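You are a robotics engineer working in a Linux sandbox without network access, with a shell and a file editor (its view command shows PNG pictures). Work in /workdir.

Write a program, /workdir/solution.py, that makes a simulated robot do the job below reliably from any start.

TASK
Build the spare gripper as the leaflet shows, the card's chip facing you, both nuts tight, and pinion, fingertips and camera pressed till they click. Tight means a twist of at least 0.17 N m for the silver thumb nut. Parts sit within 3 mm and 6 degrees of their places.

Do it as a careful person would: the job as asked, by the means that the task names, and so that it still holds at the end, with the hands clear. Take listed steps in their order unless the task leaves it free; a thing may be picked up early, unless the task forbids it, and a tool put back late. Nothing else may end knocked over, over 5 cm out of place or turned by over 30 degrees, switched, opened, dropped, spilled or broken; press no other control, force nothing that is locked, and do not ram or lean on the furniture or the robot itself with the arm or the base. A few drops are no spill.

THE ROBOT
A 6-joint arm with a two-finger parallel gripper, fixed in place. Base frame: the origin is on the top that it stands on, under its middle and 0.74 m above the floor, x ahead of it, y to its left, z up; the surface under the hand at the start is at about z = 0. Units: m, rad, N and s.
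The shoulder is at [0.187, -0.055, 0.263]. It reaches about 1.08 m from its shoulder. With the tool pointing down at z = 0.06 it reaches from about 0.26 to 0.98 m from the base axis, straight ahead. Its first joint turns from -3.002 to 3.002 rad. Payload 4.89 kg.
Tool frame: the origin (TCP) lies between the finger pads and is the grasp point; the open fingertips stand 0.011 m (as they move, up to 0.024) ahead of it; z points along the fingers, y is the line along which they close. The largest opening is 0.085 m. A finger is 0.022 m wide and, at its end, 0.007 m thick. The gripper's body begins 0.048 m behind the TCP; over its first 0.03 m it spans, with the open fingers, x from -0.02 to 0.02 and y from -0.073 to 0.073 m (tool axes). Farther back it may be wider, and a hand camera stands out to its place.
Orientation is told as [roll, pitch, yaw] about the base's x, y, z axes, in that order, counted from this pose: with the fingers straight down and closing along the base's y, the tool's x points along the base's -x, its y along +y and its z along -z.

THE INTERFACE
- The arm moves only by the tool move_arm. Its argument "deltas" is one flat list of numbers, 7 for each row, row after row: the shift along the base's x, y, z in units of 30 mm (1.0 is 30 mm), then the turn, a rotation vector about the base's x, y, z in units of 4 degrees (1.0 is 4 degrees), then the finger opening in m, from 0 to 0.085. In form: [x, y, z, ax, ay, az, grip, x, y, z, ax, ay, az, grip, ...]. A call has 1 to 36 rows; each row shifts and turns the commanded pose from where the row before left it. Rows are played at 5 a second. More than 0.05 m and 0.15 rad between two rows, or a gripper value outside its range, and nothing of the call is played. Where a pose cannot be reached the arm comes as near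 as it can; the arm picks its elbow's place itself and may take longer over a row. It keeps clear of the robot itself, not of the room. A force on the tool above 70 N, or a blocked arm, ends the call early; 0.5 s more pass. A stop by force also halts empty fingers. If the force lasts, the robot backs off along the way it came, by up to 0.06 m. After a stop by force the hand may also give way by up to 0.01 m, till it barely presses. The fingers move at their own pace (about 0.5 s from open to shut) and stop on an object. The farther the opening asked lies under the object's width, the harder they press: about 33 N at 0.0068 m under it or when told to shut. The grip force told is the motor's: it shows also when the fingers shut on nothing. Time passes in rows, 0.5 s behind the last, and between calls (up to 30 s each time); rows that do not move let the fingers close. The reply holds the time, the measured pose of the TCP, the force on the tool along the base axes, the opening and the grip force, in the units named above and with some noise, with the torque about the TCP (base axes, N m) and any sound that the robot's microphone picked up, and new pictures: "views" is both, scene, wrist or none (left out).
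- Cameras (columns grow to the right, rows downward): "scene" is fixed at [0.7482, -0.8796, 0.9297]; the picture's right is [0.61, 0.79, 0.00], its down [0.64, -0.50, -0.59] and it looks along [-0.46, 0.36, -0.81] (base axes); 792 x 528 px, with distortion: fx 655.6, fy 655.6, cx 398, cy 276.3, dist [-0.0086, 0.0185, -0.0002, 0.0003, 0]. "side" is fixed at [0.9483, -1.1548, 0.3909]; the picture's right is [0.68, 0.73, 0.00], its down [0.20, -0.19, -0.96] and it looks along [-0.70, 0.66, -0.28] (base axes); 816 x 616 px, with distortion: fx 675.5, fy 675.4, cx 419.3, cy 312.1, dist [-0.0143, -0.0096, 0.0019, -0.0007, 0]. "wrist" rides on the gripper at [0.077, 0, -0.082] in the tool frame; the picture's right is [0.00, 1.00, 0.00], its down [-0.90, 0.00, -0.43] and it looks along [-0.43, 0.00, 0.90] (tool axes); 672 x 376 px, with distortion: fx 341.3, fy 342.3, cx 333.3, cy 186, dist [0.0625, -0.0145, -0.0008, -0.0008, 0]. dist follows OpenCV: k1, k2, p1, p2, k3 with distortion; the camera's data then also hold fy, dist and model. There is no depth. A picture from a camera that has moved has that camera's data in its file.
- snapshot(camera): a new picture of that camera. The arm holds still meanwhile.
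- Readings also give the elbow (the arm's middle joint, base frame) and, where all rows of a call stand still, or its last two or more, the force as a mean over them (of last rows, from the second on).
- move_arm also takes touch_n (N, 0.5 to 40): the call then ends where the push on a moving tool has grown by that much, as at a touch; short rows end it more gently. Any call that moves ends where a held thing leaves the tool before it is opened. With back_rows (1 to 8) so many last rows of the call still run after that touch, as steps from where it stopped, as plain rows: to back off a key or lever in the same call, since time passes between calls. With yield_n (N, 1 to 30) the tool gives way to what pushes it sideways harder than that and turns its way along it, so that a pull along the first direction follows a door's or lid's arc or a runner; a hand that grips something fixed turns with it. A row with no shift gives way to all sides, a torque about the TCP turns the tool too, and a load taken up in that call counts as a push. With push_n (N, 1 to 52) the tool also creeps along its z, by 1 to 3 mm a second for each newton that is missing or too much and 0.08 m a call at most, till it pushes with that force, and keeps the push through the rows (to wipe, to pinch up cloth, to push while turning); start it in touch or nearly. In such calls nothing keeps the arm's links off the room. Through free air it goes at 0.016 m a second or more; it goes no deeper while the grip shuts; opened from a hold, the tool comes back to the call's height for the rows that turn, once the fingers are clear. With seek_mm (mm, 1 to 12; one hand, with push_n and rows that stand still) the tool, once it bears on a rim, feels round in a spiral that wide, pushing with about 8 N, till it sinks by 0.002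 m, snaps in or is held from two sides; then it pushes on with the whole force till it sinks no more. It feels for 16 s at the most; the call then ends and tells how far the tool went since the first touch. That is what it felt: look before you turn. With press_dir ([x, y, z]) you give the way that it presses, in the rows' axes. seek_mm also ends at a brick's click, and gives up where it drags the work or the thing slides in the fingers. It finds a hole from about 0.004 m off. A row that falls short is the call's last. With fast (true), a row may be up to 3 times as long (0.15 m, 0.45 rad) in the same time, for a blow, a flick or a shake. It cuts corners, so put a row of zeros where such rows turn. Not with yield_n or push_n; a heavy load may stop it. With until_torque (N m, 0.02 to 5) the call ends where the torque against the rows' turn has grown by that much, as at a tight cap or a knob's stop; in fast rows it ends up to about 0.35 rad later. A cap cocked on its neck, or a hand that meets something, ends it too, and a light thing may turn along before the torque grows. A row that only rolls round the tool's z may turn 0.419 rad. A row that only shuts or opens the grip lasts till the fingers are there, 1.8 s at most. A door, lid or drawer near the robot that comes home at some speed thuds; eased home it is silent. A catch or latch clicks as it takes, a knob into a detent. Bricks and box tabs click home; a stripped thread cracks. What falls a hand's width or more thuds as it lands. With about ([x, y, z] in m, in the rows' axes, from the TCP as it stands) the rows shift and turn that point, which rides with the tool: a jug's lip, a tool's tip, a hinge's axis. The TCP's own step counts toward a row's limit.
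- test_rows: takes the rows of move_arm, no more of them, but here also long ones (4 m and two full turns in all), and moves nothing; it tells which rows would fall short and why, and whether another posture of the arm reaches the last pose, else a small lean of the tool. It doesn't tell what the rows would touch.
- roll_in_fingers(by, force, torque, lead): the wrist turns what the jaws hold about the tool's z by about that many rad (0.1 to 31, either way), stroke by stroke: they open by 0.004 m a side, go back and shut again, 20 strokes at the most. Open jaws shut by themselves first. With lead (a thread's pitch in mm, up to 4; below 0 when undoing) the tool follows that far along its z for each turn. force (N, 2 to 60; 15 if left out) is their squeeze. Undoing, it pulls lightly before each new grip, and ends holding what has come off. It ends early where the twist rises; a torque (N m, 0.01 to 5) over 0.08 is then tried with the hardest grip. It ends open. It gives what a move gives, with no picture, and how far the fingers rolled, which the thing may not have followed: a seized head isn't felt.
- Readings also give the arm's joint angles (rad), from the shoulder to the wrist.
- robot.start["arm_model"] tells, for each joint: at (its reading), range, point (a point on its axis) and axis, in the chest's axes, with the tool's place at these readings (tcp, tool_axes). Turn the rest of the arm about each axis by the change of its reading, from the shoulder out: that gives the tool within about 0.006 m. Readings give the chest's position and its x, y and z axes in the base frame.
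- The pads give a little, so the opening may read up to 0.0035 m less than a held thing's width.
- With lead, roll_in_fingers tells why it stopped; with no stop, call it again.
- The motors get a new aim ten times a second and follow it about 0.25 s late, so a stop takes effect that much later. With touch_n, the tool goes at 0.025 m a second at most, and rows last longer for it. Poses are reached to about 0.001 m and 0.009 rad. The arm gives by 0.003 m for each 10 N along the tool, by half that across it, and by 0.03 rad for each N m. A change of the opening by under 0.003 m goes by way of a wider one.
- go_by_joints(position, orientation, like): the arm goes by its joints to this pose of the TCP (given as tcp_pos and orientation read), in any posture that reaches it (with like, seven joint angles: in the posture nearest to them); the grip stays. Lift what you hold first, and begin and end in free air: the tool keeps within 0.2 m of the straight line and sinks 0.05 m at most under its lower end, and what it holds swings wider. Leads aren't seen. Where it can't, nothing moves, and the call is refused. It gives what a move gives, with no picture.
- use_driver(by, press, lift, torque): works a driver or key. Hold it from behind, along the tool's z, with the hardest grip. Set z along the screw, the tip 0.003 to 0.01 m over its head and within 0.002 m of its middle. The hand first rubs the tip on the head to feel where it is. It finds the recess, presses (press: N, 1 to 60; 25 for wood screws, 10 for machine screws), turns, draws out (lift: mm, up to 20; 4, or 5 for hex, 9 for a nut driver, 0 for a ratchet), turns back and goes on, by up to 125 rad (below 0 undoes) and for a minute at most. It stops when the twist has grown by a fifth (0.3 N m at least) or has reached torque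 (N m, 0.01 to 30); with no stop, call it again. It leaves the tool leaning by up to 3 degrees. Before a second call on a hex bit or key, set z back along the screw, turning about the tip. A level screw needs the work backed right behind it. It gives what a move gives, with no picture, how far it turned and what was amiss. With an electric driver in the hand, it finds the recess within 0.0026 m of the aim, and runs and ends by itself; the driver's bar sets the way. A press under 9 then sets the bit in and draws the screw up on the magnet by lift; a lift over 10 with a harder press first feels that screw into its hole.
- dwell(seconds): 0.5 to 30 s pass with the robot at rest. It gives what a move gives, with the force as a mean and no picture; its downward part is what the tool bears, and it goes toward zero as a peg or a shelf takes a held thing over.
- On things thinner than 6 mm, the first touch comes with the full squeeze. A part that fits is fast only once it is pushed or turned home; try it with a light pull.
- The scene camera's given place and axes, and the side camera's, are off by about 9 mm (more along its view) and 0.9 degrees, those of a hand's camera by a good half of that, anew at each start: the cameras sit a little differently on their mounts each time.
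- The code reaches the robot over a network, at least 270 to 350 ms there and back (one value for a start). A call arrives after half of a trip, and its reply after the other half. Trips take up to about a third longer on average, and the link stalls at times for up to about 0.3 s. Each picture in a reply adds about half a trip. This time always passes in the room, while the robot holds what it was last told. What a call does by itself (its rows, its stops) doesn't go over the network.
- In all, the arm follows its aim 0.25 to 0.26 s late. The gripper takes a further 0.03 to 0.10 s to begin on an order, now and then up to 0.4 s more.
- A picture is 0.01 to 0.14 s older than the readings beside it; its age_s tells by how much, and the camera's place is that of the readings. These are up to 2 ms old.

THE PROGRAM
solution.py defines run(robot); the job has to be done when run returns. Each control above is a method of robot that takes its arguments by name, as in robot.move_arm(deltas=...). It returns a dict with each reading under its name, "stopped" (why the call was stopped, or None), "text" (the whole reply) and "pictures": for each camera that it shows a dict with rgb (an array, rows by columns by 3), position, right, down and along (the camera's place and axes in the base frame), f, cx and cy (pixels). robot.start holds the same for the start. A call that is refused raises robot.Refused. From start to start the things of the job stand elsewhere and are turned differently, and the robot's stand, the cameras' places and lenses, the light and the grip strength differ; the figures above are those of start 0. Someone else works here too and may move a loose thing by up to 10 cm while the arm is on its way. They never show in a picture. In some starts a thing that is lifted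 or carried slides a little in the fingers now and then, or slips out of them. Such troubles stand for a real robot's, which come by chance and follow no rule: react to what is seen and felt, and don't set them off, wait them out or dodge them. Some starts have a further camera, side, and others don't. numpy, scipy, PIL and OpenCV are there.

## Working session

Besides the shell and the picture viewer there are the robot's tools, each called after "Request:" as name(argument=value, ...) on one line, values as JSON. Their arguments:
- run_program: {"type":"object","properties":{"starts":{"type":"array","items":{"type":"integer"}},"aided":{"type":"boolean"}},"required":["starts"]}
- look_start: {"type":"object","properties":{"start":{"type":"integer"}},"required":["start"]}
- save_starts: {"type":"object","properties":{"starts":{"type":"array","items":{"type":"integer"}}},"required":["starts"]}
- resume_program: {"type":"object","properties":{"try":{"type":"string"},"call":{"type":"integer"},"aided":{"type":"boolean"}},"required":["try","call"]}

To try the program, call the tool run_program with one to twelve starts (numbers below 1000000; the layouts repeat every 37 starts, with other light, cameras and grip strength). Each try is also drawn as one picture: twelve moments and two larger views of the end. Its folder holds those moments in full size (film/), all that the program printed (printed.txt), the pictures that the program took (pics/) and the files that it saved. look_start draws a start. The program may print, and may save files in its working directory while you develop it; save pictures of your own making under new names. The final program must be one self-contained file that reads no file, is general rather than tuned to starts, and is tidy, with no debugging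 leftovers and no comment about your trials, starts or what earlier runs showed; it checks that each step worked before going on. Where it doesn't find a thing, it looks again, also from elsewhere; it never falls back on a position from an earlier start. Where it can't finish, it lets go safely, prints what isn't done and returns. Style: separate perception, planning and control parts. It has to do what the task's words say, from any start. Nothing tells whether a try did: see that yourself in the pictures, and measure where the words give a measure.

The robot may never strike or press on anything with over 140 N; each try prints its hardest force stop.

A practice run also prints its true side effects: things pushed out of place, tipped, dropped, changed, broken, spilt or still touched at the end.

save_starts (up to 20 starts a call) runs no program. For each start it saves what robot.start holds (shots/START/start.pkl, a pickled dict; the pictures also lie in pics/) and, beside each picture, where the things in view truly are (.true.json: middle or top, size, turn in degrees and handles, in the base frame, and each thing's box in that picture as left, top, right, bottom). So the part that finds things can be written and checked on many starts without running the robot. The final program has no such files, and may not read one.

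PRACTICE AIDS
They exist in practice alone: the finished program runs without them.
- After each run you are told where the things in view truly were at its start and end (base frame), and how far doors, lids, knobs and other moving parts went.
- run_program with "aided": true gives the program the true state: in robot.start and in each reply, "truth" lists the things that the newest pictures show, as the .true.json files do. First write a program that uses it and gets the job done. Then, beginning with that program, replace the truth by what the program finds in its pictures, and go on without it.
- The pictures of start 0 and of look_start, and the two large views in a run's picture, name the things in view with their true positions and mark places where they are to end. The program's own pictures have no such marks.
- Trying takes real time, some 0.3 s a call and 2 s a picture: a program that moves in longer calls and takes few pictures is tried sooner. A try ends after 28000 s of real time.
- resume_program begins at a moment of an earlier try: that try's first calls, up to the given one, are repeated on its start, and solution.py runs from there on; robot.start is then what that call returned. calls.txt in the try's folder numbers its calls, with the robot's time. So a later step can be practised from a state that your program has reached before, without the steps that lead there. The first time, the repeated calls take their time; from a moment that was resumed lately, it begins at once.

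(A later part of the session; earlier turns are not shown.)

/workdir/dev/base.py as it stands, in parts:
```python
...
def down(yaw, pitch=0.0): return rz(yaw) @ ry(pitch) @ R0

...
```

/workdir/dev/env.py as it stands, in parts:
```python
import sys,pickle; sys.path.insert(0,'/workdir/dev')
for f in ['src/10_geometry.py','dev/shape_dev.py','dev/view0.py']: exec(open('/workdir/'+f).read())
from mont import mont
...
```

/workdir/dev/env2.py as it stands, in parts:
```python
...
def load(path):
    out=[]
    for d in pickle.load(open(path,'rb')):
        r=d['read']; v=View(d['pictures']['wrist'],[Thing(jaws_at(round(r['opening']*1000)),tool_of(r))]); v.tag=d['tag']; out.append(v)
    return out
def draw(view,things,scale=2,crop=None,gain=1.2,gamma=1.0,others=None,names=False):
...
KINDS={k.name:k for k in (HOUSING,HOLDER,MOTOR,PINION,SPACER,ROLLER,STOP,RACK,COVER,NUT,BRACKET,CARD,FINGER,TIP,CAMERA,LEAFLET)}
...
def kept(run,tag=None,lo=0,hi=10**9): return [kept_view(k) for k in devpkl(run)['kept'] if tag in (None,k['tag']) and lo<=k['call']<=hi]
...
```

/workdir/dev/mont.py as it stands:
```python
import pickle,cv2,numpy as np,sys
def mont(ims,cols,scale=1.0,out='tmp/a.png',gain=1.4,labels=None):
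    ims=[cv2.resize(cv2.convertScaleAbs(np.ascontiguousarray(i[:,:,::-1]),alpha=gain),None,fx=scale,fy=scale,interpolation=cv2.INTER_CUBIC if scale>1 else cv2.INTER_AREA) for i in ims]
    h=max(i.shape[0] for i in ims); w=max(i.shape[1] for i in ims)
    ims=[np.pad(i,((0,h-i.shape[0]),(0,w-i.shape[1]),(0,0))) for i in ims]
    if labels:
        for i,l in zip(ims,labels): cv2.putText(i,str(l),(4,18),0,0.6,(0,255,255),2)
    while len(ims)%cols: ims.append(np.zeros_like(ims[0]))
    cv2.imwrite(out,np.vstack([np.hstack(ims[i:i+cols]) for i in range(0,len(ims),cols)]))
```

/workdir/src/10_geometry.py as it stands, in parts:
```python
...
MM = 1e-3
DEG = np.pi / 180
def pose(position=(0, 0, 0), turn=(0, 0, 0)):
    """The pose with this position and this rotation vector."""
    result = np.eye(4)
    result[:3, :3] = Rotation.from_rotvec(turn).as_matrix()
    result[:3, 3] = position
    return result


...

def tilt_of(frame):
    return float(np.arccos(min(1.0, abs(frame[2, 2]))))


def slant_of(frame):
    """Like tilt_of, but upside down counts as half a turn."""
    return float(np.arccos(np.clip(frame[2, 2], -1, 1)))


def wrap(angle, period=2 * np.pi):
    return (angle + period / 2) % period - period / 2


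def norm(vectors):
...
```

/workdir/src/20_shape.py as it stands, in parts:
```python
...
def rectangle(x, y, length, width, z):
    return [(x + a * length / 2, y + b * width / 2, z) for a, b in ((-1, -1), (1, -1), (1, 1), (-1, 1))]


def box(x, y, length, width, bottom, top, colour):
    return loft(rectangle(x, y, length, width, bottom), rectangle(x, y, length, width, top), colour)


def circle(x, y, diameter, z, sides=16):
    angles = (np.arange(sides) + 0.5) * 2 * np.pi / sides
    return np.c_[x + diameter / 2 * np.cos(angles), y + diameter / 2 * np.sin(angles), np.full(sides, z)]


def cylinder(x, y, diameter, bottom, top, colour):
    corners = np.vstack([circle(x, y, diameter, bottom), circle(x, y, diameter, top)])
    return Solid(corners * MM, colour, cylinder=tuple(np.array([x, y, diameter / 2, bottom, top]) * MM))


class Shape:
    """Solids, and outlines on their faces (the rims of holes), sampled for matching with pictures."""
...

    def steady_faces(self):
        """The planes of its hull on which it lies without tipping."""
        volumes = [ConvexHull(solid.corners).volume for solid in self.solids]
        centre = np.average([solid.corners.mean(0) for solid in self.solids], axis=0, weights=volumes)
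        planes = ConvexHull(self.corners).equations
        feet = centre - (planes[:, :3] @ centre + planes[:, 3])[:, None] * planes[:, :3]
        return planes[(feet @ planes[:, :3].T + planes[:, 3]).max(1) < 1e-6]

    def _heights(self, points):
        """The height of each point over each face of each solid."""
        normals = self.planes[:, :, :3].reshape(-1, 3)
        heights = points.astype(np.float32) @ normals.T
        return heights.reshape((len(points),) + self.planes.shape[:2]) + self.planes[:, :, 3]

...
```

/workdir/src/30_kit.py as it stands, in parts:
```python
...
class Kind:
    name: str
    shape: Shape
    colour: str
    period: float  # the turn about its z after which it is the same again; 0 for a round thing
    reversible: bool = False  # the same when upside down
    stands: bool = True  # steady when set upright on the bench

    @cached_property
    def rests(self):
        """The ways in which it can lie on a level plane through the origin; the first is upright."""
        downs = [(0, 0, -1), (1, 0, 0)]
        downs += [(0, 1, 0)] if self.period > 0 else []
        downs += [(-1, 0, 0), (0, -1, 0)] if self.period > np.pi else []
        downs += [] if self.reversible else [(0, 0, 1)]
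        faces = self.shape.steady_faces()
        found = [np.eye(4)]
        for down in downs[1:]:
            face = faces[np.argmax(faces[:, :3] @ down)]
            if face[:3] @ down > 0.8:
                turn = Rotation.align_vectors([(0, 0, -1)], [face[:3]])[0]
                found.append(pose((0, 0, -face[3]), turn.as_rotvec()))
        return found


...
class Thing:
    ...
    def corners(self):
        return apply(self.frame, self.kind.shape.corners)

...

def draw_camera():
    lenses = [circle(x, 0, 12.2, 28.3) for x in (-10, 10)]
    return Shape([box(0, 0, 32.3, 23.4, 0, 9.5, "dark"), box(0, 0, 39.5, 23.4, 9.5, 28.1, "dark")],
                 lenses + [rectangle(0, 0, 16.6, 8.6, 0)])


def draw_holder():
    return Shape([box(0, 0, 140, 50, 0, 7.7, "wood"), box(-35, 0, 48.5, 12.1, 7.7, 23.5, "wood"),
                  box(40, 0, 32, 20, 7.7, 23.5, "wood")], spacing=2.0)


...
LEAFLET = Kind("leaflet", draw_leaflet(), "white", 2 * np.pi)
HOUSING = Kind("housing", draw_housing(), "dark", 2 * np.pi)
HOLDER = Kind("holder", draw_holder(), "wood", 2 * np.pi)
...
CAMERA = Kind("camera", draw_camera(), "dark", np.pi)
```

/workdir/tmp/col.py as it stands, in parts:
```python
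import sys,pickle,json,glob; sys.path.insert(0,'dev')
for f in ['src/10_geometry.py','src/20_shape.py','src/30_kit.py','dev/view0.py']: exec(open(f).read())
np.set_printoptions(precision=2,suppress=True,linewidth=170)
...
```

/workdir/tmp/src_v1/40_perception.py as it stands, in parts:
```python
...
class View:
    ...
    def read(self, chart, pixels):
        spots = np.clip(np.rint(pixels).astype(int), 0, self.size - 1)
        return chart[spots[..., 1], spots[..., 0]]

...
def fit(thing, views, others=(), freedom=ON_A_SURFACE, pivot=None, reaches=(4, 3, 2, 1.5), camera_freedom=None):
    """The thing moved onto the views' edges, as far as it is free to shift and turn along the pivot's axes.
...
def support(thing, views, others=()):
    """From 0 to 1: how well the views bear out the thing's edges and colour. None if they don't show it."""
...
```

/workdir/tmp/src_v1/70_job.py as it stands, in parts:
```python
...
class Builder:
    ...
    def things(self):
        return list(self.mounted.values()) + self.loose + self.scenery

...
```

View /workdir/tmp/a.png

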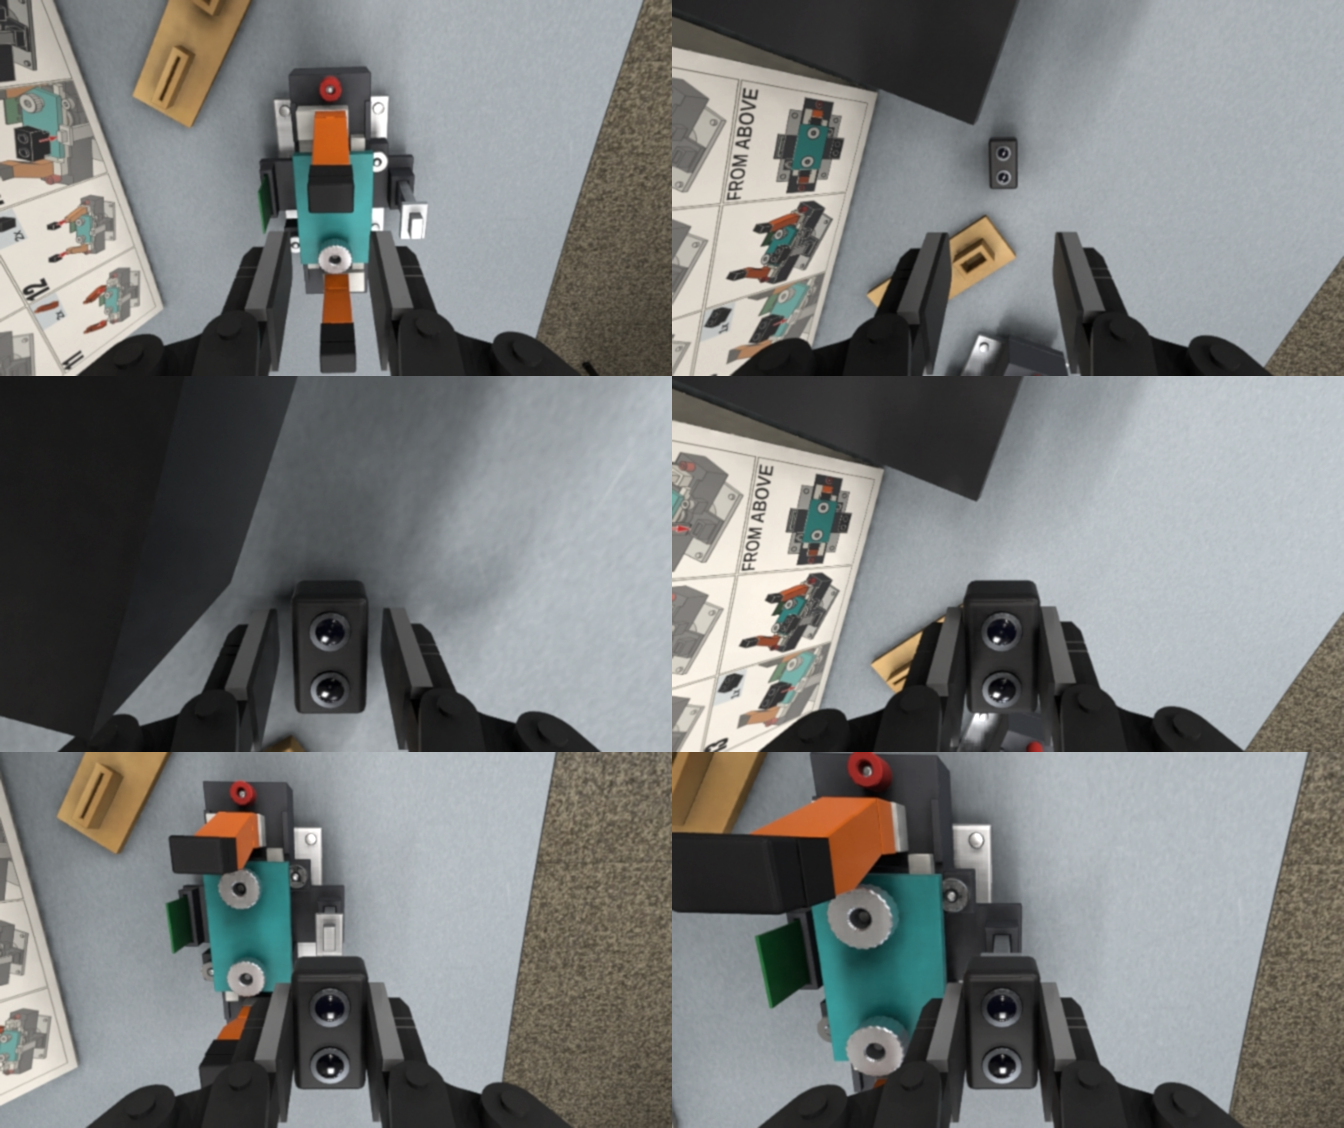

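```bash
cd /workdir && cat tmp/leaf.py | head -40; echo ----; cat tmp/c1.py; ls runs/00[3-8]*/ | head -80; ls -la tmp/*.png
```

```text
import sys,pickle,json,glob; sys.path.insert(0,'dev')
import numpy as np,cv2
from mont import mont
ims=[pickle.load(open(f'shots/{s}/start.pkl','rb'))['pictures']['scene']['rgb'] for s in (2,7,9,14,17,21,26,30,33)]
mont(ims,3,0.8,gain=1.2)
----
exec(open('dev/env2.py').read())
for run in ('013_start0','015_start5','015_start6','015_start9','015_start10'):
    hv=kept(run,'housing'); sv=kept(run,'survey'); h=hv[0].things[0]; things=sv[0].things[1:]
    c0=inverse(hv[0].told)@hv[0].camera
    s0=np.mean([support(fit(t,sv,things,reaches=(3,2)),sv,things) or 0 for t in things])
    t0=time.time()
    views=hv+sv
    h=fit(h,views,things,camera_freedom=CAMERA_PLAY,reaches=(6,4,3,2,1.5,1.5))
    c=inverse(hv[0].told)@hv[0].camera
    s1=np.mean([support(fit(t,sv,things,reaches=(3,2)),sv,things) or 0 for t in things])
    print(run,h.frame[:2,3]*1000,round(yaw_of(h.frame)*1000,1),'corr',c0[:3,3]*1000,turn_between(np.eye(4),c0)*1000,'->',c[:3,3]*1000,turn_between(np.eye(4),c)*1000,round(s0,2),round(s1,2),[round(support(h,[v],things) or 0,2) for v in views],round(time.time()-t0,1))
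runs/003_start4/:
pics

runs/004_start0/:
calls.txt
film
film.png
log.pkl
pics
printed.txt
solution.py

runs/005_start0/:
calls.txt
film
film.png
log.pkl
pics
printed.txt
solution.py

runs/006_start0/:
calls.txt
film
film.png
log.pkl
pics
printed.txt
solution.py

runs/007_start0/:
calls.txt
film
film.png
pics
printed.txt
solution.py

runs/008_start0/:
calls.txt
film
film.png
pics
printed.txt
solution.py
-rw-r--r-- 1 agent agent 1990327 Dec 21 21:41 tmp/a.png
-rw-r--r-- 1 agent agent 2774275 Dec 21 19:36 tmp/b.png
-rw-r--r-- 1 agent agent 1596301 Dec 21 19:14 tmp/c.png
-rw-r--r-- 1 agent agent 4184605 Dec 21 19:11 tmp/g0.png
-rw-r--r-- 1 agent agent 4190754 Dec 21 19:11 tmp/g1.png
-rw-r--r-- 1 agent agent 4307217 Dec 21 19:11 tmp/g2.png
-rw-r--r-- 1 agent agent 4240392 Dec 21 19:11 tmp/g3.png
```

```bash
cd /workdir && ls runs/004_start0/pics runs/005_start0/pics runs/006_start0/pics | head -120 | tr '\n' ' '; cat dev/ex1.py | head -30; cat dev/ex2.py | head -40
```

```text
runs/004_start0/pics: 000_scene.json 000_scene.png 000_side.json 000_side.png 000_wrist.json 000_wrist.png 007_wrist.json 007_wrist.png 010_wrist.json 010_wrist.png 012_wrist.json 012_wrist.png 014_wrist.json 014_wrist.png 017_wrist.json 017_wrist.png 019_wrist.json 019_wrist.png 021_wrist.json 021_wrist.png 024_wrist.json 024_wrist.png 026_wrist.json 026_wrist.png 028_wrist.json 028_wrist.png 031_wrist.json 031_wrist.png 033_wrist.json 033_wrist.png 036_wrist.json 036_wrist.png 038_wrist.json 038_wrist.png 040_wrist.json 040_wrist.png 043_wrist.json 043_wrist.png 046_wrist.json 046_wrist.png 049_wrist.json 049_wrist.png 051_wrist.json 051_wrist.png 054_wrist.json 054_wrist.png 056_wrist.json 056_wrist.png 059_wrist.json 059_wrist.png 061_wrist.json 061_wrist.png  runs/005_start0/pics: 000_scene.json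 000_scene.png 000_side.json 000_side.png 000_wrist.json 000_wrist.png 004_wrist.json 004_wrist.png 006_wrist.json 006_wrist.png 009_wrist.json 009_wrist.png 011_wrist.json 011_wrist.png 014_wrist.json 014_wrist.png 016_wrist.json 016_wrist.png 019_wrist.json 019_wrist.png 021_wrist.json 021_wrist.png 024_wrist.json 024_wrist.png 026_wrist.json 026_wrist.png 029_wrist.json 029_wrist.png 031_wrist.json 031_wrist.png 034_wrist.json 034_wrist.png 036_wrist.json 036_wrist.png 039_wrist.json 039_wrist.png 041_wrist.json 041_wrist.png 043_wrist.json 043_wrist.png 046_wrist.json 046_wrist.png 049_wrist.json 049_wrist.png 051_wrist.json 051_wrist.png 054_wrist.json 054_wrist.png 056_wrist.json 056_wrist.png 059_wrist.json 059_wrist.png 061_wrist.json 061_wrist.png 066_wrist.json 066_wrist.png 069_wrist.json 069_wrist.png 071_wrist.json 071_wrist.png 074_wrist.json 074_wrist.png 076_wrist.json 076_wrist.png 079_wrist.json def run(robot):
    a=Arm(robot)
    BL=np.array([0.064,-0.724,0.0]);BR=np.array([0.019,-0.305,0.0]);TL=np.array([-0.104,-0.737,0.252])
    u=(BR-BL); v=TL-BL; v-=u*(u@v)/(u@u)
    n=np.cross(u,v); n/=np.linalg.norm(n)
    yaw=np.arctan2(n[1],n[0])-np.pi
    print(n,yaw)
    a.go([0.2,-0.5,0.35])
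    a.go([0.2,-0.5,0.35],down(-1.5))
    a.go([0.2,-0.5,0.35],down(yaw))
    R=down(yaw,-np.radians(30))
    a.go([0.2,-0.5,0.30],R)
    a.look_at(BL+u*0.5+v*0.5,R,0.33,still=2); a.snap('all')
    for j,fv in enumerate([0.72,0.45,0.18]):
        for fu in ([0.13,0.31,0.5,0.69,0.87] if j%2==0 else [0.87,0.69,0.5,0.31,0.13]):
            a.look_at(BL+u*fu+v*fv,R,0.15,still=2); a.snap('leaf')
    a.go([0.2,-0.5,0.25],R)
    H=np.array([0.28,-0.49,0.04])
    for y in [-np.pi,-2.36,-1.57,-0.78,0,0.78]:
        a.look_at(H,down(y),0.2,still=2); a.snap('house')
    a.look_at(H,down(0,np.radians(25.4)),0.2,still=2); a.snap('house')
    a.save()
def run(robot):
    a=Arm(robot)
    def view(t,yaw,pitch,zmin,dist=0.15,tag='',up=0.0):
        R=down(np.radians(yaw),np.radians(pitch))
        c=np.array([0.077,0,-0.082]); ax=np.array([-0.43,0,0.903])
        ax=ry(up)@ax
        while True:
            p=np.array(t)-R@(c+ax*dist)
            pts=np.array([[0.011,0,0.012],[-0.011,0,0.012],[0.11,0,-0.06],[0.04,0,-0.05]])
            if (p+pts@R.T)[:,2].min()>zmin: break
            dist+=0.005
        if abs(yaw-view.yaw)>150: a.go(a.p,down(np.radians((yaw+view.yaw)/2)))
        view.yaw=yaw
        a.go(p,R,still=2); r=a.snap(tag); a.log[-1]['read']={k:v for k,v in a.r.items() if k not in('pictures','truth')}
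        print(tag,yaw,pitch,np.round(np.array(a.r['tcp_pos'])-p,4),np.round(Rot.from_matrix(a.pose()[1]@R.T).as_rotvec(),4))
    view.yaw=0
    a.go([0.3,-0.47,0.35])
    H=[0.26,-0.465,0.05]
    for yaw,pitch in [(0,0),(-45,25),(-90,0),(-135,-15),(-180,0),(-180,-25),(-180,25),(-225,0),(-90,25),(0,-20),(45,0)]:
        view(H,yaw,pitch,0.105,0.19,'house')
    for t,tag,z in [([0.41,-0.67,0.01],'motor',0.055),([0.38,-0.76,0.005],'small',0.05),([0.245,-0.775,0.01],'rack',0.05)]:
        for yaw,pitch in ([(0,20),(0,-20),(-90,0),(-180,-25),(-180,10)] if tag!='small' else [(-180,0),(-90,-20),(0,0)]):
            view(t,yaw,pitch,z,0.15,tag)
    a.go([0.3,-0.6,0.2]); a.go([0.35,-0.35,0.2])
    for t,tag,z in [([0.41,-0.28,0.01],'tips',0.05),([0.225,-0.32,0.035],'finger',0.1),([0.17,-0.3,0.04],'holder',0.1)]:
        for yaw,pitch in ([(-180,-30),(-180,15),(-120,-20),(-60,-15),(0,10)] if tag!='finger' else [(0,0),(-60,-20),(-130,-30),(-180,-35),(-230,-25)]):
            view(t,yaw,pitch,z,0.15,tag)
    a.go([0.4,-0.5,0.3],down(-0.8))
    a.go([0.62,-0.82,0.3],down(-0.8),still=2); a.snap('hand','side')
    for g in [0.05,0.025,0.012,0.0]:
        a.go(a.p,grip=g,still=4); print(g,a.r['opening'],a.r['finger_force']); a.snap('hand','side'); a.snap('handw')
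    a.go(a.p,down(-0.8-np.pi/2),grip=0.03,still=3); a.snap('hand','side')
    a.save()
```

```bash
cd /workdir && cat > tmp/a.py <<'E'
import cv2,numpy as np
fs=['026','033','036','038','040','046']
import glob
fs=sorted(glob.glob('runs/004_start0/pics/0*_wrist.png'))
print(fs[1:18])
ims=[cv2.imread(fs[i]) for i in (9,8,7,14,15,16)]
ims=[cv2.convertScaleAbs(i,alpha=1.3) for i in ims]
cv2.imwrite('tmp/a.png',np.vstack([np.hstack(ims[i:i+2]) for i in (0,2,4)]))
E
python3 tmp/a.py
```

```text
['runs/004_start0/pics/007_wrist.png', 'runs/004_start0/pics/010_wrist.png', 'runs/004_start0/pics/012_wrist.png', 'runs/004_start0/pics/014_wrist.png', 'runs/004_start0/pics/017_wrist.png', 'runs/004_start0/pics/019_wrist.png', 'runs/004_start0/pics/021_wrist.png', 'runs/004_start0/pics/024_wrist.png', 'runs/004_start0/pics/026_wrist.png', 'runs/004_start0/pics/028_wrist.png', 'runs/004_start0/pics/031_wrist.png', 'runs/004_start0/pics/033_wrist.png', 'runs/004_start0/pics/036_wrist.png', 'runs/004_start0/pics/038_wrist.png', 'runs/004_start0/pics/040_wrist.png', 'runs/004_start0/pics/043_wrist.png', 'runs/004_start0/pics/046_wrist.png']
```

View /workdir/tmp/a.png

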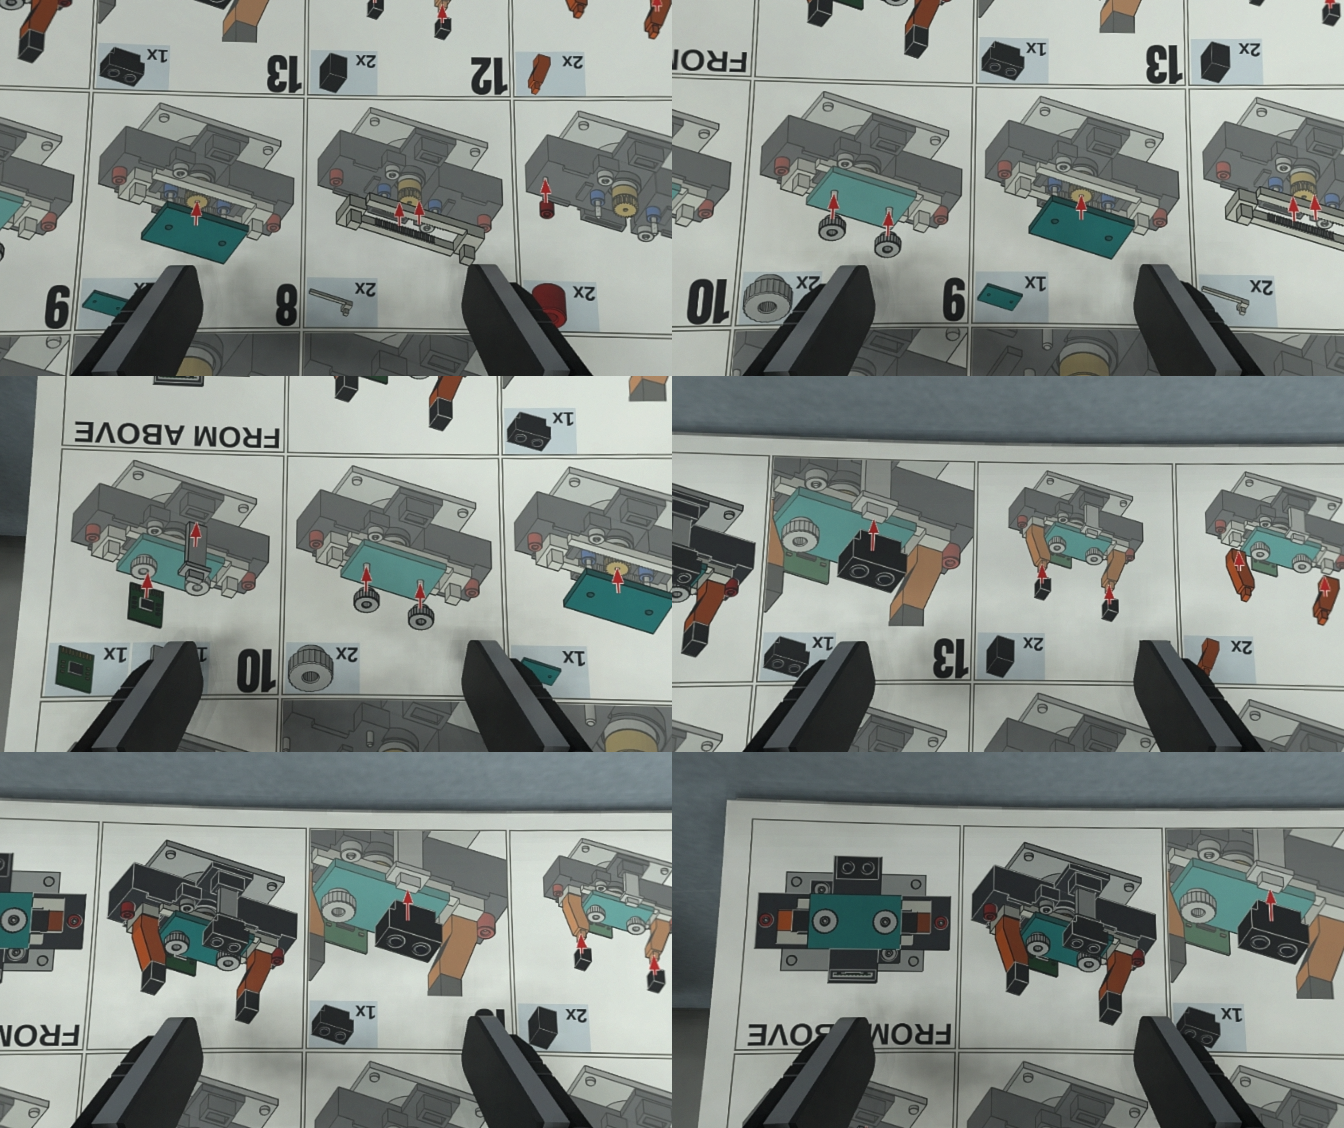

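```bash
cd /workdir && cat > tmp/a.py <<'E'
import cv2,numpy as np,json
im=cv2.imread('runs/004_start0/pics/046_wrist.png'); j=json.load(open('runs/004_start0/pics/046_wrist.json')); print(j)
K=np.array([[j['f'],0,j['cx']],[0,j.get('fy',j['f']),j['cy']],[0,0,1]])
im=cv2.undistort(im,K,np.array(j['dist']))
c=im[90:250,70:300]
c=cv2.resize(cv2.convertScaleAbs(c,alpha=1.6),None,fx=6,fy=6,interpolation=cv2.INTER_CUBIC)
for x in range(0,c.shape[1],100): cv2.putText(c,str(x),(x,12),0,0.4,(0,0,255),1); cv2.line(c,(x,14),(x,30),(0,0,255),1)
cv2.imwrite('tmp/a.png',c)
E
python3 tmp/a.py
```

```text
{'position': [0.378, -0.5562, 0.2186], 'right': [-0.0035, -1.0, 0.0013], 'down': [-0.9011, 0.0037, 0.4338], 'along': [-0.4338, 0.0004, -0.9011], 'f': 341.3, 'cx': 333.3, 'cy': 186.0, 'fy': 342.3, 'dist': [0.0625, -0.0145, -0.0008, -0.0008, 0], 'model': 'radial', 'age_s': 0.033}
```

View /workdir/tmp/a.png

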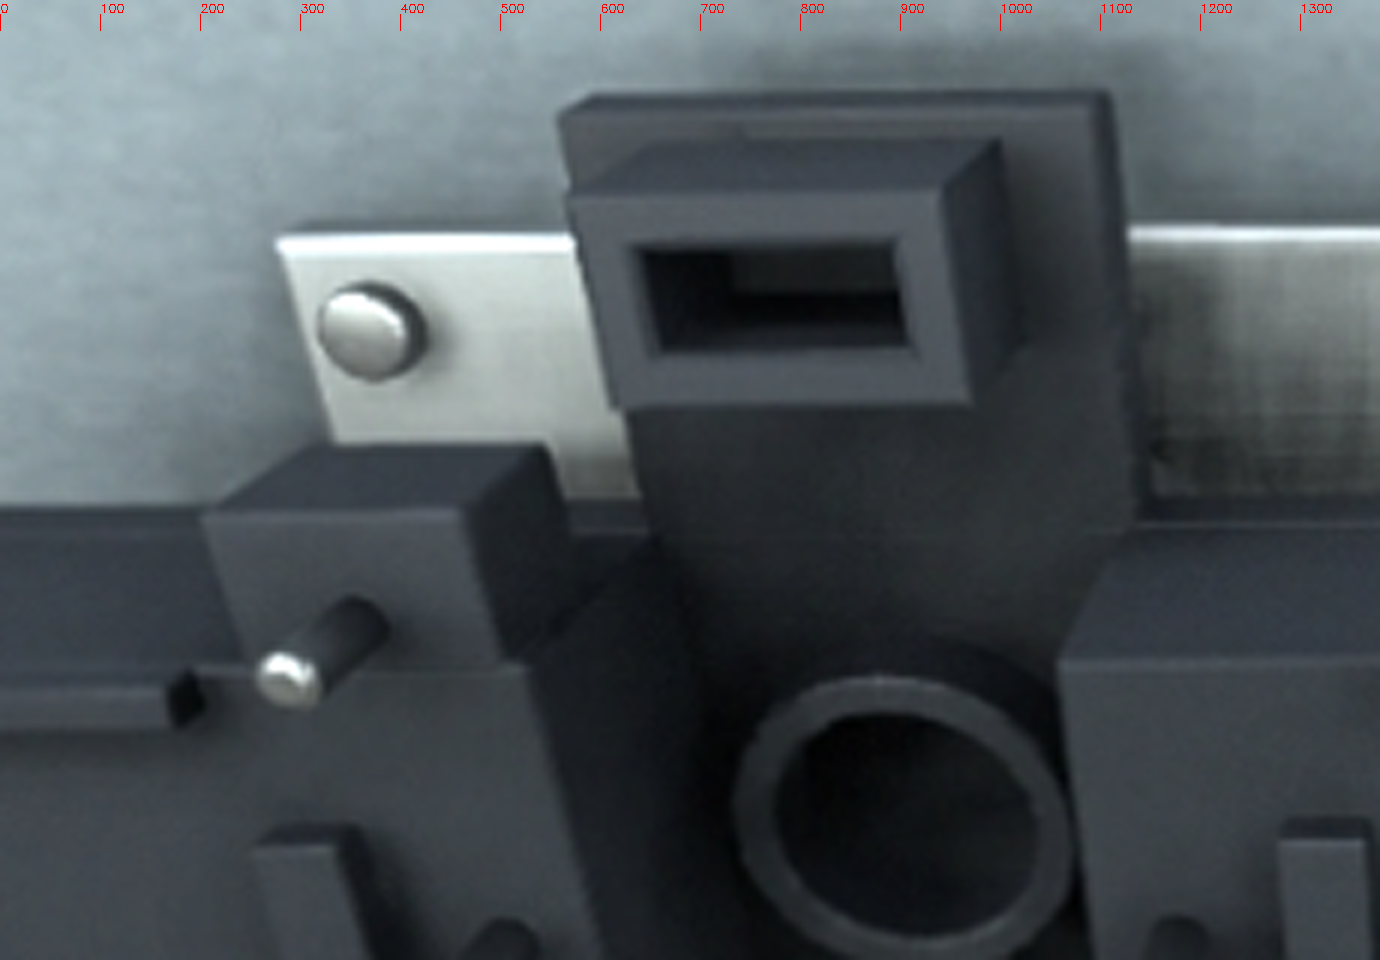

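```bash
cd /workdir && sed -i 's/046_wrist/043_wrist/g; s/; print(j)//; s/fx=6,fy=6/fx=5,fy=5/' tmp/a.py && python3 tmp/a.py
```

```text
(no output)
```

View /workdir/tmp/a.png

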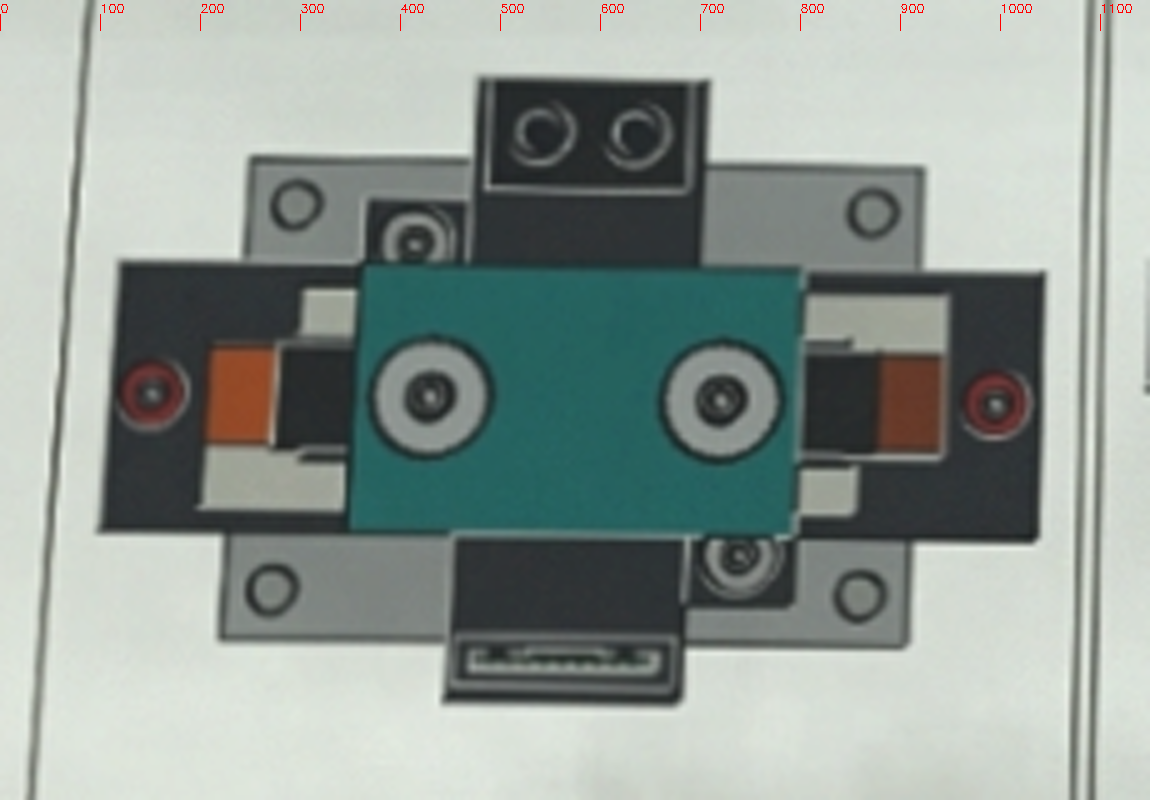

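```bash
cd /workdir && python3 - <<'E'
import re
p='src/10_geometry.py'; s=open(p).read()
s=s.replace('''    result[:3, :3] = Rotation.from_rotvec(turn).as_matrix()
    result[:3, 3] = position''','''    result[:3, :3] = cv2.Rodrigues(np.array(turn, float))[0]
    result[:3, 3] = position''')
s=s.replace('''def tilt_of(frame):
    return float(np.arccos(min(1.0, abs(frame[2, 2]))))


def slant_of(frame):
    """Like tilt_of, but upside down counts as half a turn."""
    return float(np.arccos(np.clip(frame[2, 2], -1, 1)))
''','''def slant_of(frame):
    """How far a thing's z is from pointing up."""
    return float(np.arccos(np.clip(frame[2, 2], -1, 1)))


def lean_of(tool):
    """How far the fingers are from pointing down."""
    return np.pi - slant_of(tool)
''')
open(p,'w').write(s)
p='src/20_shape.py'; s=open(p).read()
a=s.index('    def steady_faces'); b=s.index('    def _heights')
s=s[:a]+'''    @cached_property
    def centre(self):
        """Its centre of mass."""
        volumes = [ConvexHull(solid.corners).volume for solid in self.solids]
        return np.average([solid.corners.mean(0) for solid in self.solids], axis=0, weights=volumes)

    def steady_faces(self, jolt=9 * DEG):
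        """The planes of its hull on which it stays lying, even when it is tipped by the jolt."""
        planes = ConvexHull(self.corners).equations
        normals, offsets = planes[:, :3], planes[:, 3]
        depths = -(normals @ self.centre + offsets)[:, None]
        sines = np.sqrt(np.maximum(0, 1 - (normals @ normals.T) ** 2))
        overhangs = (self.centre + depths * normals) @ normals.T + offsets + np.tan(jolt) * depths * sines
        return planes[overhangs.max(1) < 1e-6]

'''+s[b:]
open(p,'w').write(s)
p='src/30_kit.py'; s=open(p).read()
s=s.replace('''    lenses = [circle(x, 0, 12.2, 28.3) for x in (-10, 10)]
    return Shape([box(0, 0, 32.3, 23.4, 0, 9.5, "dark"), box(0, 0, 39.5, 23.4, 9.5, 28.1, "dark")],''','''    lenses = [circle(x, 0, 13.6, 28.3) for x in (-10, 10)]
    return Shape([box(0, 0, 32.3, 23.4, 0, 9.5, "dark"), box(0, 0, 41.4, 23.4, 9.5, 28.1, "dark")],''')
open(p,'w').write(s)
E
cat > tmp/a.py <<'E'
exec(open('dev/env2.py').read())
for k in KINDS.values():
    if k in (HOUSING,HOLDER,LEAFLET): continue
    print(k.name,[(np.round(-r[2,:3],2).tolist()) for r in k.rests])
ims=[]
for run in ('014_start0','015_start6'):
  for v in kept(run):
    if v.things[0].kind is CAMERA and v.tag in('near','hold','placed'):
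        t=fit(v.things[0],[v],freedom=(MM,MM,MM,.01,.01,.03)); im=draw(v,[t],3,12,gain=1.6); ims.append(cv2.resize(im,(300,420)) if 0 else im); print(v.tag,round(support(t,[v]),2))
H=max(i.shape[0] for i in ims); ims=[np.pad(i,((0,H-i.shape[0]),(0,4),(0,0))) for i in ims[:5]]
cv2.imwrite('tmp/a.png',np.hstack(ims)[...,::-1])
E
export OMP_NUM_THREADS=1 OPENBLAS_NUM_THREADS=1; timeout 250 python3 tmp/a.py
```

```text
motor [[-0.0, -0.0, -1.0], [1.0, -0.0, -0.0]]
pinion [[-0.0, -0.0, -1.0], [1.0, -0.0, -0.0]]
spacer [[-0.0, -0.0, -1.0], [1.0, -0.0, -0.0]]
roller [[-0.0, -0.0, -1.0], [1.0, -0.0, -0.0]]
end stop [[-0.0, -0.0, -1.0], [1.0, -0.0, -0.0]]
rack [[-0.0, -0.0, -1.0], [0.21, 0.98, 0.0], [-1.0, -0.0, -0.0], [-0.0, -1.0, -0.0]]
cover [[-0.0, -0.0, -1.0]]
thumb nut [[-0.0, -0.0, -1.0], [1.0, -0.0, -0.0], [0.0, -0.0, 1.0]]
bracket [[-0.0, -0.0, -1.0], [1.0, -0.0, -0.07], [-0.0, 1.0, -0.08]]
card [[-0.0, -0.0, -1.0], [-0.0, 1.0, -0.0], [-0.0, -1.0, -0.0]]
finger [[-0.0, -0.0, -1.0], [0.98, -0.0, -0.21], [-0.0, 1.0, -0.0], [-0.95, -0.0, 0.31], [-0.0, -1.0, -0.0]]
fingertip [[-0.0, -0.0, -1.0], [1.0, -0.0, -0.0], [-0.0, 1.0, -0.0], [0.0, -0.0, 1.0]]
camera [[-0.0, -0.0, -1.0], [1.0, -0.0, -0.0], [-0.0, 1.0, -0.0], [0.0, -0.0, 1.0]]
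near 0.75
hold 0.69
hold 0.62
hold 0.58
placed 0.73
```

View /workdir/tmp/a.png

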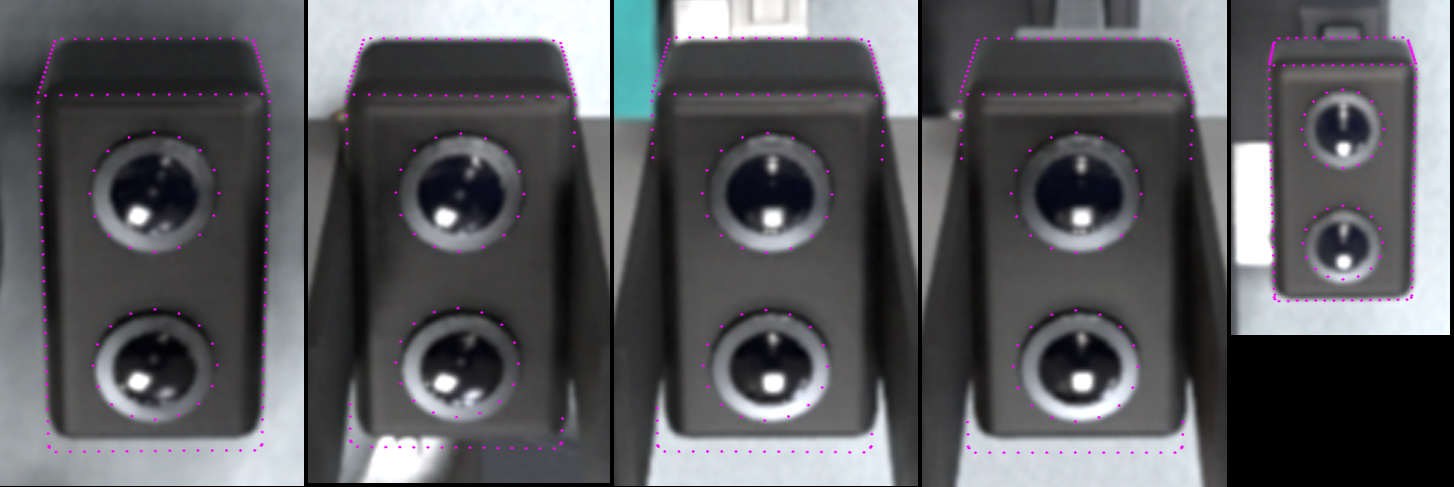

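```bash
cd /workdir && cat > tmp/a.py <<'E'
exec(open('dev/env2.py').read())
vs=[v for run in ('014_start0','015_start6') for v in kept(run,lo=330) if v.things[0].kind is CAMERA and v.tag in('near','seen')]
print(len(vs))
def shape(L,W,top,d,h,c,lo):
    return Shape([box(0,0,32.3,W,0,lo,'dark'),box(0,0,L,W,lo,top,'dark')]+[cylinder(x,0,d,top,top+h,'silver') for x in (-c,c)],[rectangle(0,0,16.6,8.6,0)])
def score(p):
    k=Kind('c',shape(*p),'dark',np.pi)
    return np.mean([support(fit(Thing(k,v.things[0].frame),[v],reaches=(4,2,1.5)),[v]) for v in vs])
p=[39.5,23.4,28.1,13.0,2.0,10,9.5]; best=score(p); print(best)
for st in (1,0.5,0.25):
  for _ in range(2):
    for i in range(len(p)):
        for d in (st,-st):
            q=list(p); q[i]+=d
            if q[4]<0.3: continue
            s=score(q)
            if s>best: p,best=q,s; break
  print(p,best)
k=Kind('c',shape(*p),'dark',np.pi)
ims=[draw(v,[fit(Thing(k,v.things[0].frame),[v])],3,12,gain=1.6) for v in vs]
H=max(i.shape[0] for i in ims); ims=[np.pad(i,((0,H-i.shape[0]),(0,4),(0,0))) for i in ims[:5]]
cv2.imwrite('tmp/a.png',np.hstack(ims)[...,::-1])
E
export OMP_NUM_THREADS=1 OPENBLAS_NUM_THREADS=1; timeout 250 python3 tmp/a.py
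```

```text
2
0.747499611800647
[38.5, 23.4, 28.1, 12.0, 2.0, 10, 9.5] 0.8578913634019171
[38.5, 22.9, 28.1, 12.0, 2.0, 10, 9.0] 0.8930467733759186
[38.5, 22.9, 28.1, 12.25, 1.5, 10, 8.75] 0.9040204433412186
```

View /workdir/tmp/a.png

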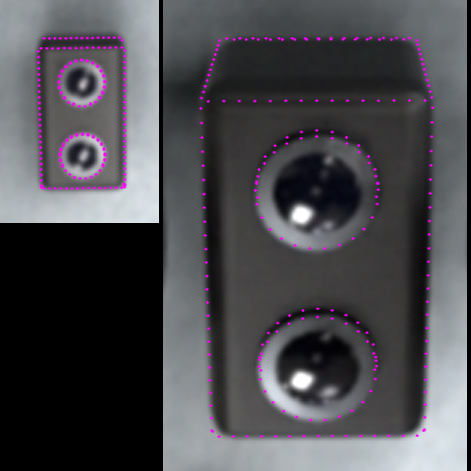

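```bash
cd /workdir && python3 - <<'E'
p='src/30_kit.py'; s=open(p).read()
a=s.index('def draw_camera'); b=s.index('def draw_holder')
s=s[:a]+'''def draw_camera():
    lenses = [cylinder(x, 0, 12.3, 28.1, 29.6, "silver") for x in (-10, 10)]
    return Shape([box(0, 0, 32.3, 23.1, 0, 9, "dark"), box(0, 0, 38.8, 23.1, 9, 28.1, "dark")] + lenses,
                 [rectangle(0, 0, 16.6, 8.6, 0)])


'''+s[b:]
open(p,'w').write(s)
E
cat dev/ex_slip.py; grep -v "stopped in row\|^ *[0-9]* *>" runs/017_start14/trace.txt | cut -c1-170 | head -60; grep "hold" runs/015_start6/trace.txt runs/015_start9/trace.txt | awk '{print}' | cut -c1-130 | sed -n '25,60p'
```

```text
def experiment(b):
    NAMES={'gear motor':MOTOR,'teal cover plate':COVER,'blue spacer':SPACER,'steel roller':ROLLER,'red end stop':STOP,'toothed rack':RACK,'orange finger':FINGER,'green circuit card':CARD,'camera bracket':BRACKET,'brass pinion':PINION,'rubber fingertip':TIP}
    arm=b.arm; tr=arm.robot.start['truth']
    if isinstance(tr,dict): tr=tr.get('things',tr)
    things=[Thing(NAMES[t['name']],upright(*t['centre'][:2],t['foot_top_z'][0],t['yaw']*DEG)) for t in tr if t['name'] in NAMES]
    housing=Thing(HOUSING,upright(0.27,-0.49))
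    todo=[t for t in things if t.kind not in(CARD,BRACKET) and t.middle[0]>0.225 and 0.38<norm(t.middle[:2])<0.92]
    arm.travel(tool_pose((0.35,-0.5,0.34),-80*DEG),0.34)
    for part in (todo*3)[:18]:
        g=[g for g in GRIPS[part.kind] if tilt_of(g.tool)<0.01]
        st=sorted([s for x in g for s in stances(arm.model,part,x,[6*MM],[t for t in things if t is not part]+[housing],8*MM)],key=lambda s:-s.merit)
        if not st or getattr(part,'gone',0): continue
        s=st[0]; arm.grip=s.opening
        arm.travel(raised(s.tool,0.03),0.16); arm.move(s.tool,touch_n=8); arm.set_grip(0.0); z0=arm.tool[2,3]
        if arm.opening<s.grip.width-3*MM:
            trace('EMPTY',part.kind.name); part.gone=1; arm.set_grip(s.opening); continue
        t0=arm.reply['time']; ok=True
        over=raised(s.tool,0); over[:3,3]=(0.27,-0.49,0.165); up=raised(s.tool,0.165-s.tool[2,3])
        for tag,target in (('lift',up),('carry',over),('lower',raised(over,-0.01)),('back',up),('down',raised(s.tool,0.012))):
            arm.move(target)
            if arm.reply['stopped'] or arm.opening<s.grip.width-3*MM:
                trace('SLIP',part.kind.name,tag,arm.reply['time']-t0,arm.tool[:3,3]*1000,arm.opening*1000); ok=False; break
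        if not ok:
            part.gone=1; arm.play([],still=5,views='both'); continue
        arm.move(raised(s.tool,-0.003),touch_n=2); arm.push(3)
        trace('CARRIED',part.kind.name,(arm.tool[2,3]-z0)*1000); arm.set_grip(s.opening); arm.move(raised(arm.aim,0.04))
  11 CARRIED motor 0.20
  24 CARRIED cover -0.20
  37 CARRIED spacer -0.10
  50 CARRIED roller 0.10
  63 CARRIED end stop 0.00
  76 CARRIED rack 0.10
  89 CARRIED finger 0.20
 102 CARRIED end stop -0.10
 109 SLIP pinion lift 3.50 [396.2 -747.0 149.5] 0.00
 121 CARRIED fingertip 6.80
 134 CARRIED motor 0.20
 144 SLIP cover back 15.80 [320.6 -714.0 164.5] 0.00
 155 CARRIED spacer 0.10
 168 CARRIED roller 0.10
 181 CARRIED end stop 0.20
 194 CARRIED rack 0.00
 207 CARRIED finger 0.00
 220 CARRIED end stop -1.00
 222 real time 430.25 cpu 7.89 rss 106
runs/015_start6/trace.txt: 184   hold [-0.21 0.47 0.59] [-0.37 -15.5 0.03] 0.66 0.85 13.80
runs/015_start6/trace.txt: 201   hold [0.40 0.64 2.3] [-2.2 -183.5 6.1] 0.19 0.93 12.00
runs/015_start6/trace.txt: 202   hold [0.61 0.29 1.9] [-3.0 -179.6 6.4] 0.30 0.92 12.00
runs/015_start6/trace.txt: 208   hold [3.7 -0.78 -7.2] [3.5 41.1 -14.5] 0.24 0.56 12.00
runs/015_start6/trace.txt: 223   hold [0.66 0.36 -0.85] [-2.6 -39.1 5.4] 0.63 0.89 12.10
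runs/015_start6/trace.txt: 225   hold [-1.2 -0.04 0.20] [-3.2 -0.07 5.9] 0.30 0.66 12.10
runs/015_start6/trace.txt: 229   hold [-1.0 0.42 -0.18] [-1.6 1.6 6.0] 0.26 0.67 12.10
runs/015_start6/trace.txt: 243   hold [-0.40 0.67 0.15] [-0.91 -3.4 2.3] 0.50 0.91 56.40
runs/015_start6/trace.txt: 244   hold [-0.37 0.82 -0.06] [-0.26 -0.98 3.8] 0.50 0.98 56.40
runs/015_start6/trace.txt: 250   hold [-0.47 0.69 -0.13] [-0.33 -0.95 3.5] 0.43 0.98 56.40
runs/015_start6/trace.txt: 265   hold [0.35 0.24 -0.81] [-0.01 23.0 -0.01] 0.79 0.87 23.90
runs/015_start6/trace.txt: 266   hold [0.27 0.60 -0.83] [0.49 14.3 -0.03] 0.61 0.91 23.90
runs/015_start6/trace.txt: 272   hold [0.20 0.53 -0.29] [0.66 10.4 -0.04] 0.65 0.80 23.90
runs/015_start6/trace.txt: 294   hold [0.66 0.40 -0.97] [0.38 27.3 0.06] 0.78 0.86 24.70
runs/015_start6/trace.txt: 295   hold [0.98 0.65 -0.68] [0.26 12.8 0.08] 0.59 0.89 24.70
runs/015_start6/trace.txt: 301   hold [0.82 0.35 -1.1] [0.31 12.0 0.04] 0.77 0.90 24.70
runs/015_start6/trace.txt: 316   others [[roll 0.42] [cove 0.00] [hold 0.00] [card 0.00] [fing 0.27]]
runs/015_start6/trace.txt: 325   hold [0.57 0.31 -0.58] [5.1 -10.0 0.44] 0.81 0.88 8.00
runs/015_start6/trace.txt: 326   hold [0.09 0.63 -0.00] [4.4 -7.9 1.7] 0.60 0.82 8.00
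runs/015_start6/trace.txt: 332   hold [-0.19 0.67 -0.19] [1.1 -4.2 -0.04] 0.48 0.91 8.00
runs/015_start6/trace.txt: 342   others [[end  0.25] [rack 0.35] [cove 0.14] [hold 0.00]]
runs/015_start6/trace.txt: 349   hold [0.28 -0.27 -1.2] [2.4 -3.5 -0.79] 0.32 0.48 1.50
runs/015_start6/trace.txt: 350   hold [1.1 0.48 1.3] [1.0 19.2 1.7] 0.34 0.54 1.50
runs/015_start6/trace.txt: 356   hold [-0.50 -0.37 -0.65] [1.5 26.2 -0.74] 0.13 0.17 1.50
runs/015_start6/trace.txt: 372   hold [1.0 0.71 -1.6] [-2.2 -11.4 2.8] 0.53 0.83 19.80
runs/015_start6/trace.txt: 373   hold [1.4 0.67 -1.8] [-2.4 -9.6 3.0] 0.54 0.81 19.80
runs/015_start6/trace.txt: 378   hold [3.4 0.68 -4.2] [-2.7 -31.1 -3.0] 0.52 0.66 19.80
runs/015_start6/trace.txt: 391   hold [-0.66 0.26 0.80] [1.1 12.8 4.4] 0.74 0.89 7.80
runs/015_start6/trace.txt: 392   hold [-0.30 0.22 1.5] [1.3 13.1 4.4] 0.52 0.84 7.80
runs/015_start6/trace.txt: 395   hold [0.72 0.14 0.08] [-0.89 5.9 5.9] 0.46 0.82 7.80
runs/015_start6/trace.txt: 410   hold [-0.12 0.19 0.78] [-0.67 3.2 2.2] 0.73 0.98 16.10
runs/015_start6/trace.txt: 411   hold [-0.58 -0.04 0.56] [-0.32 11.6 1.3] 0.88 0.94 16.10
runs/015_start6/trace.txt: 414   hold [-0.60 0.12 0.87] [-0.48 12.2 1.6] 0.86 0.91 16.10
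runs/015_start6/trace.txt: 430   hold [-0.62 -0.00 0.59] [0.43 32.0 -0.80] 0.87 0.97 22.10
runs/015_start6/trace.txt: 431   hold [-0.22 0.00 0.34] [-0.05 34.4 0.33] 0.79 0.97 22.10
runs/015_start6/trace.txt: 434   hold [-0.56 0.00 0.50] [0.27 33.8 -0.65] 0.79 0.93 22.10
```

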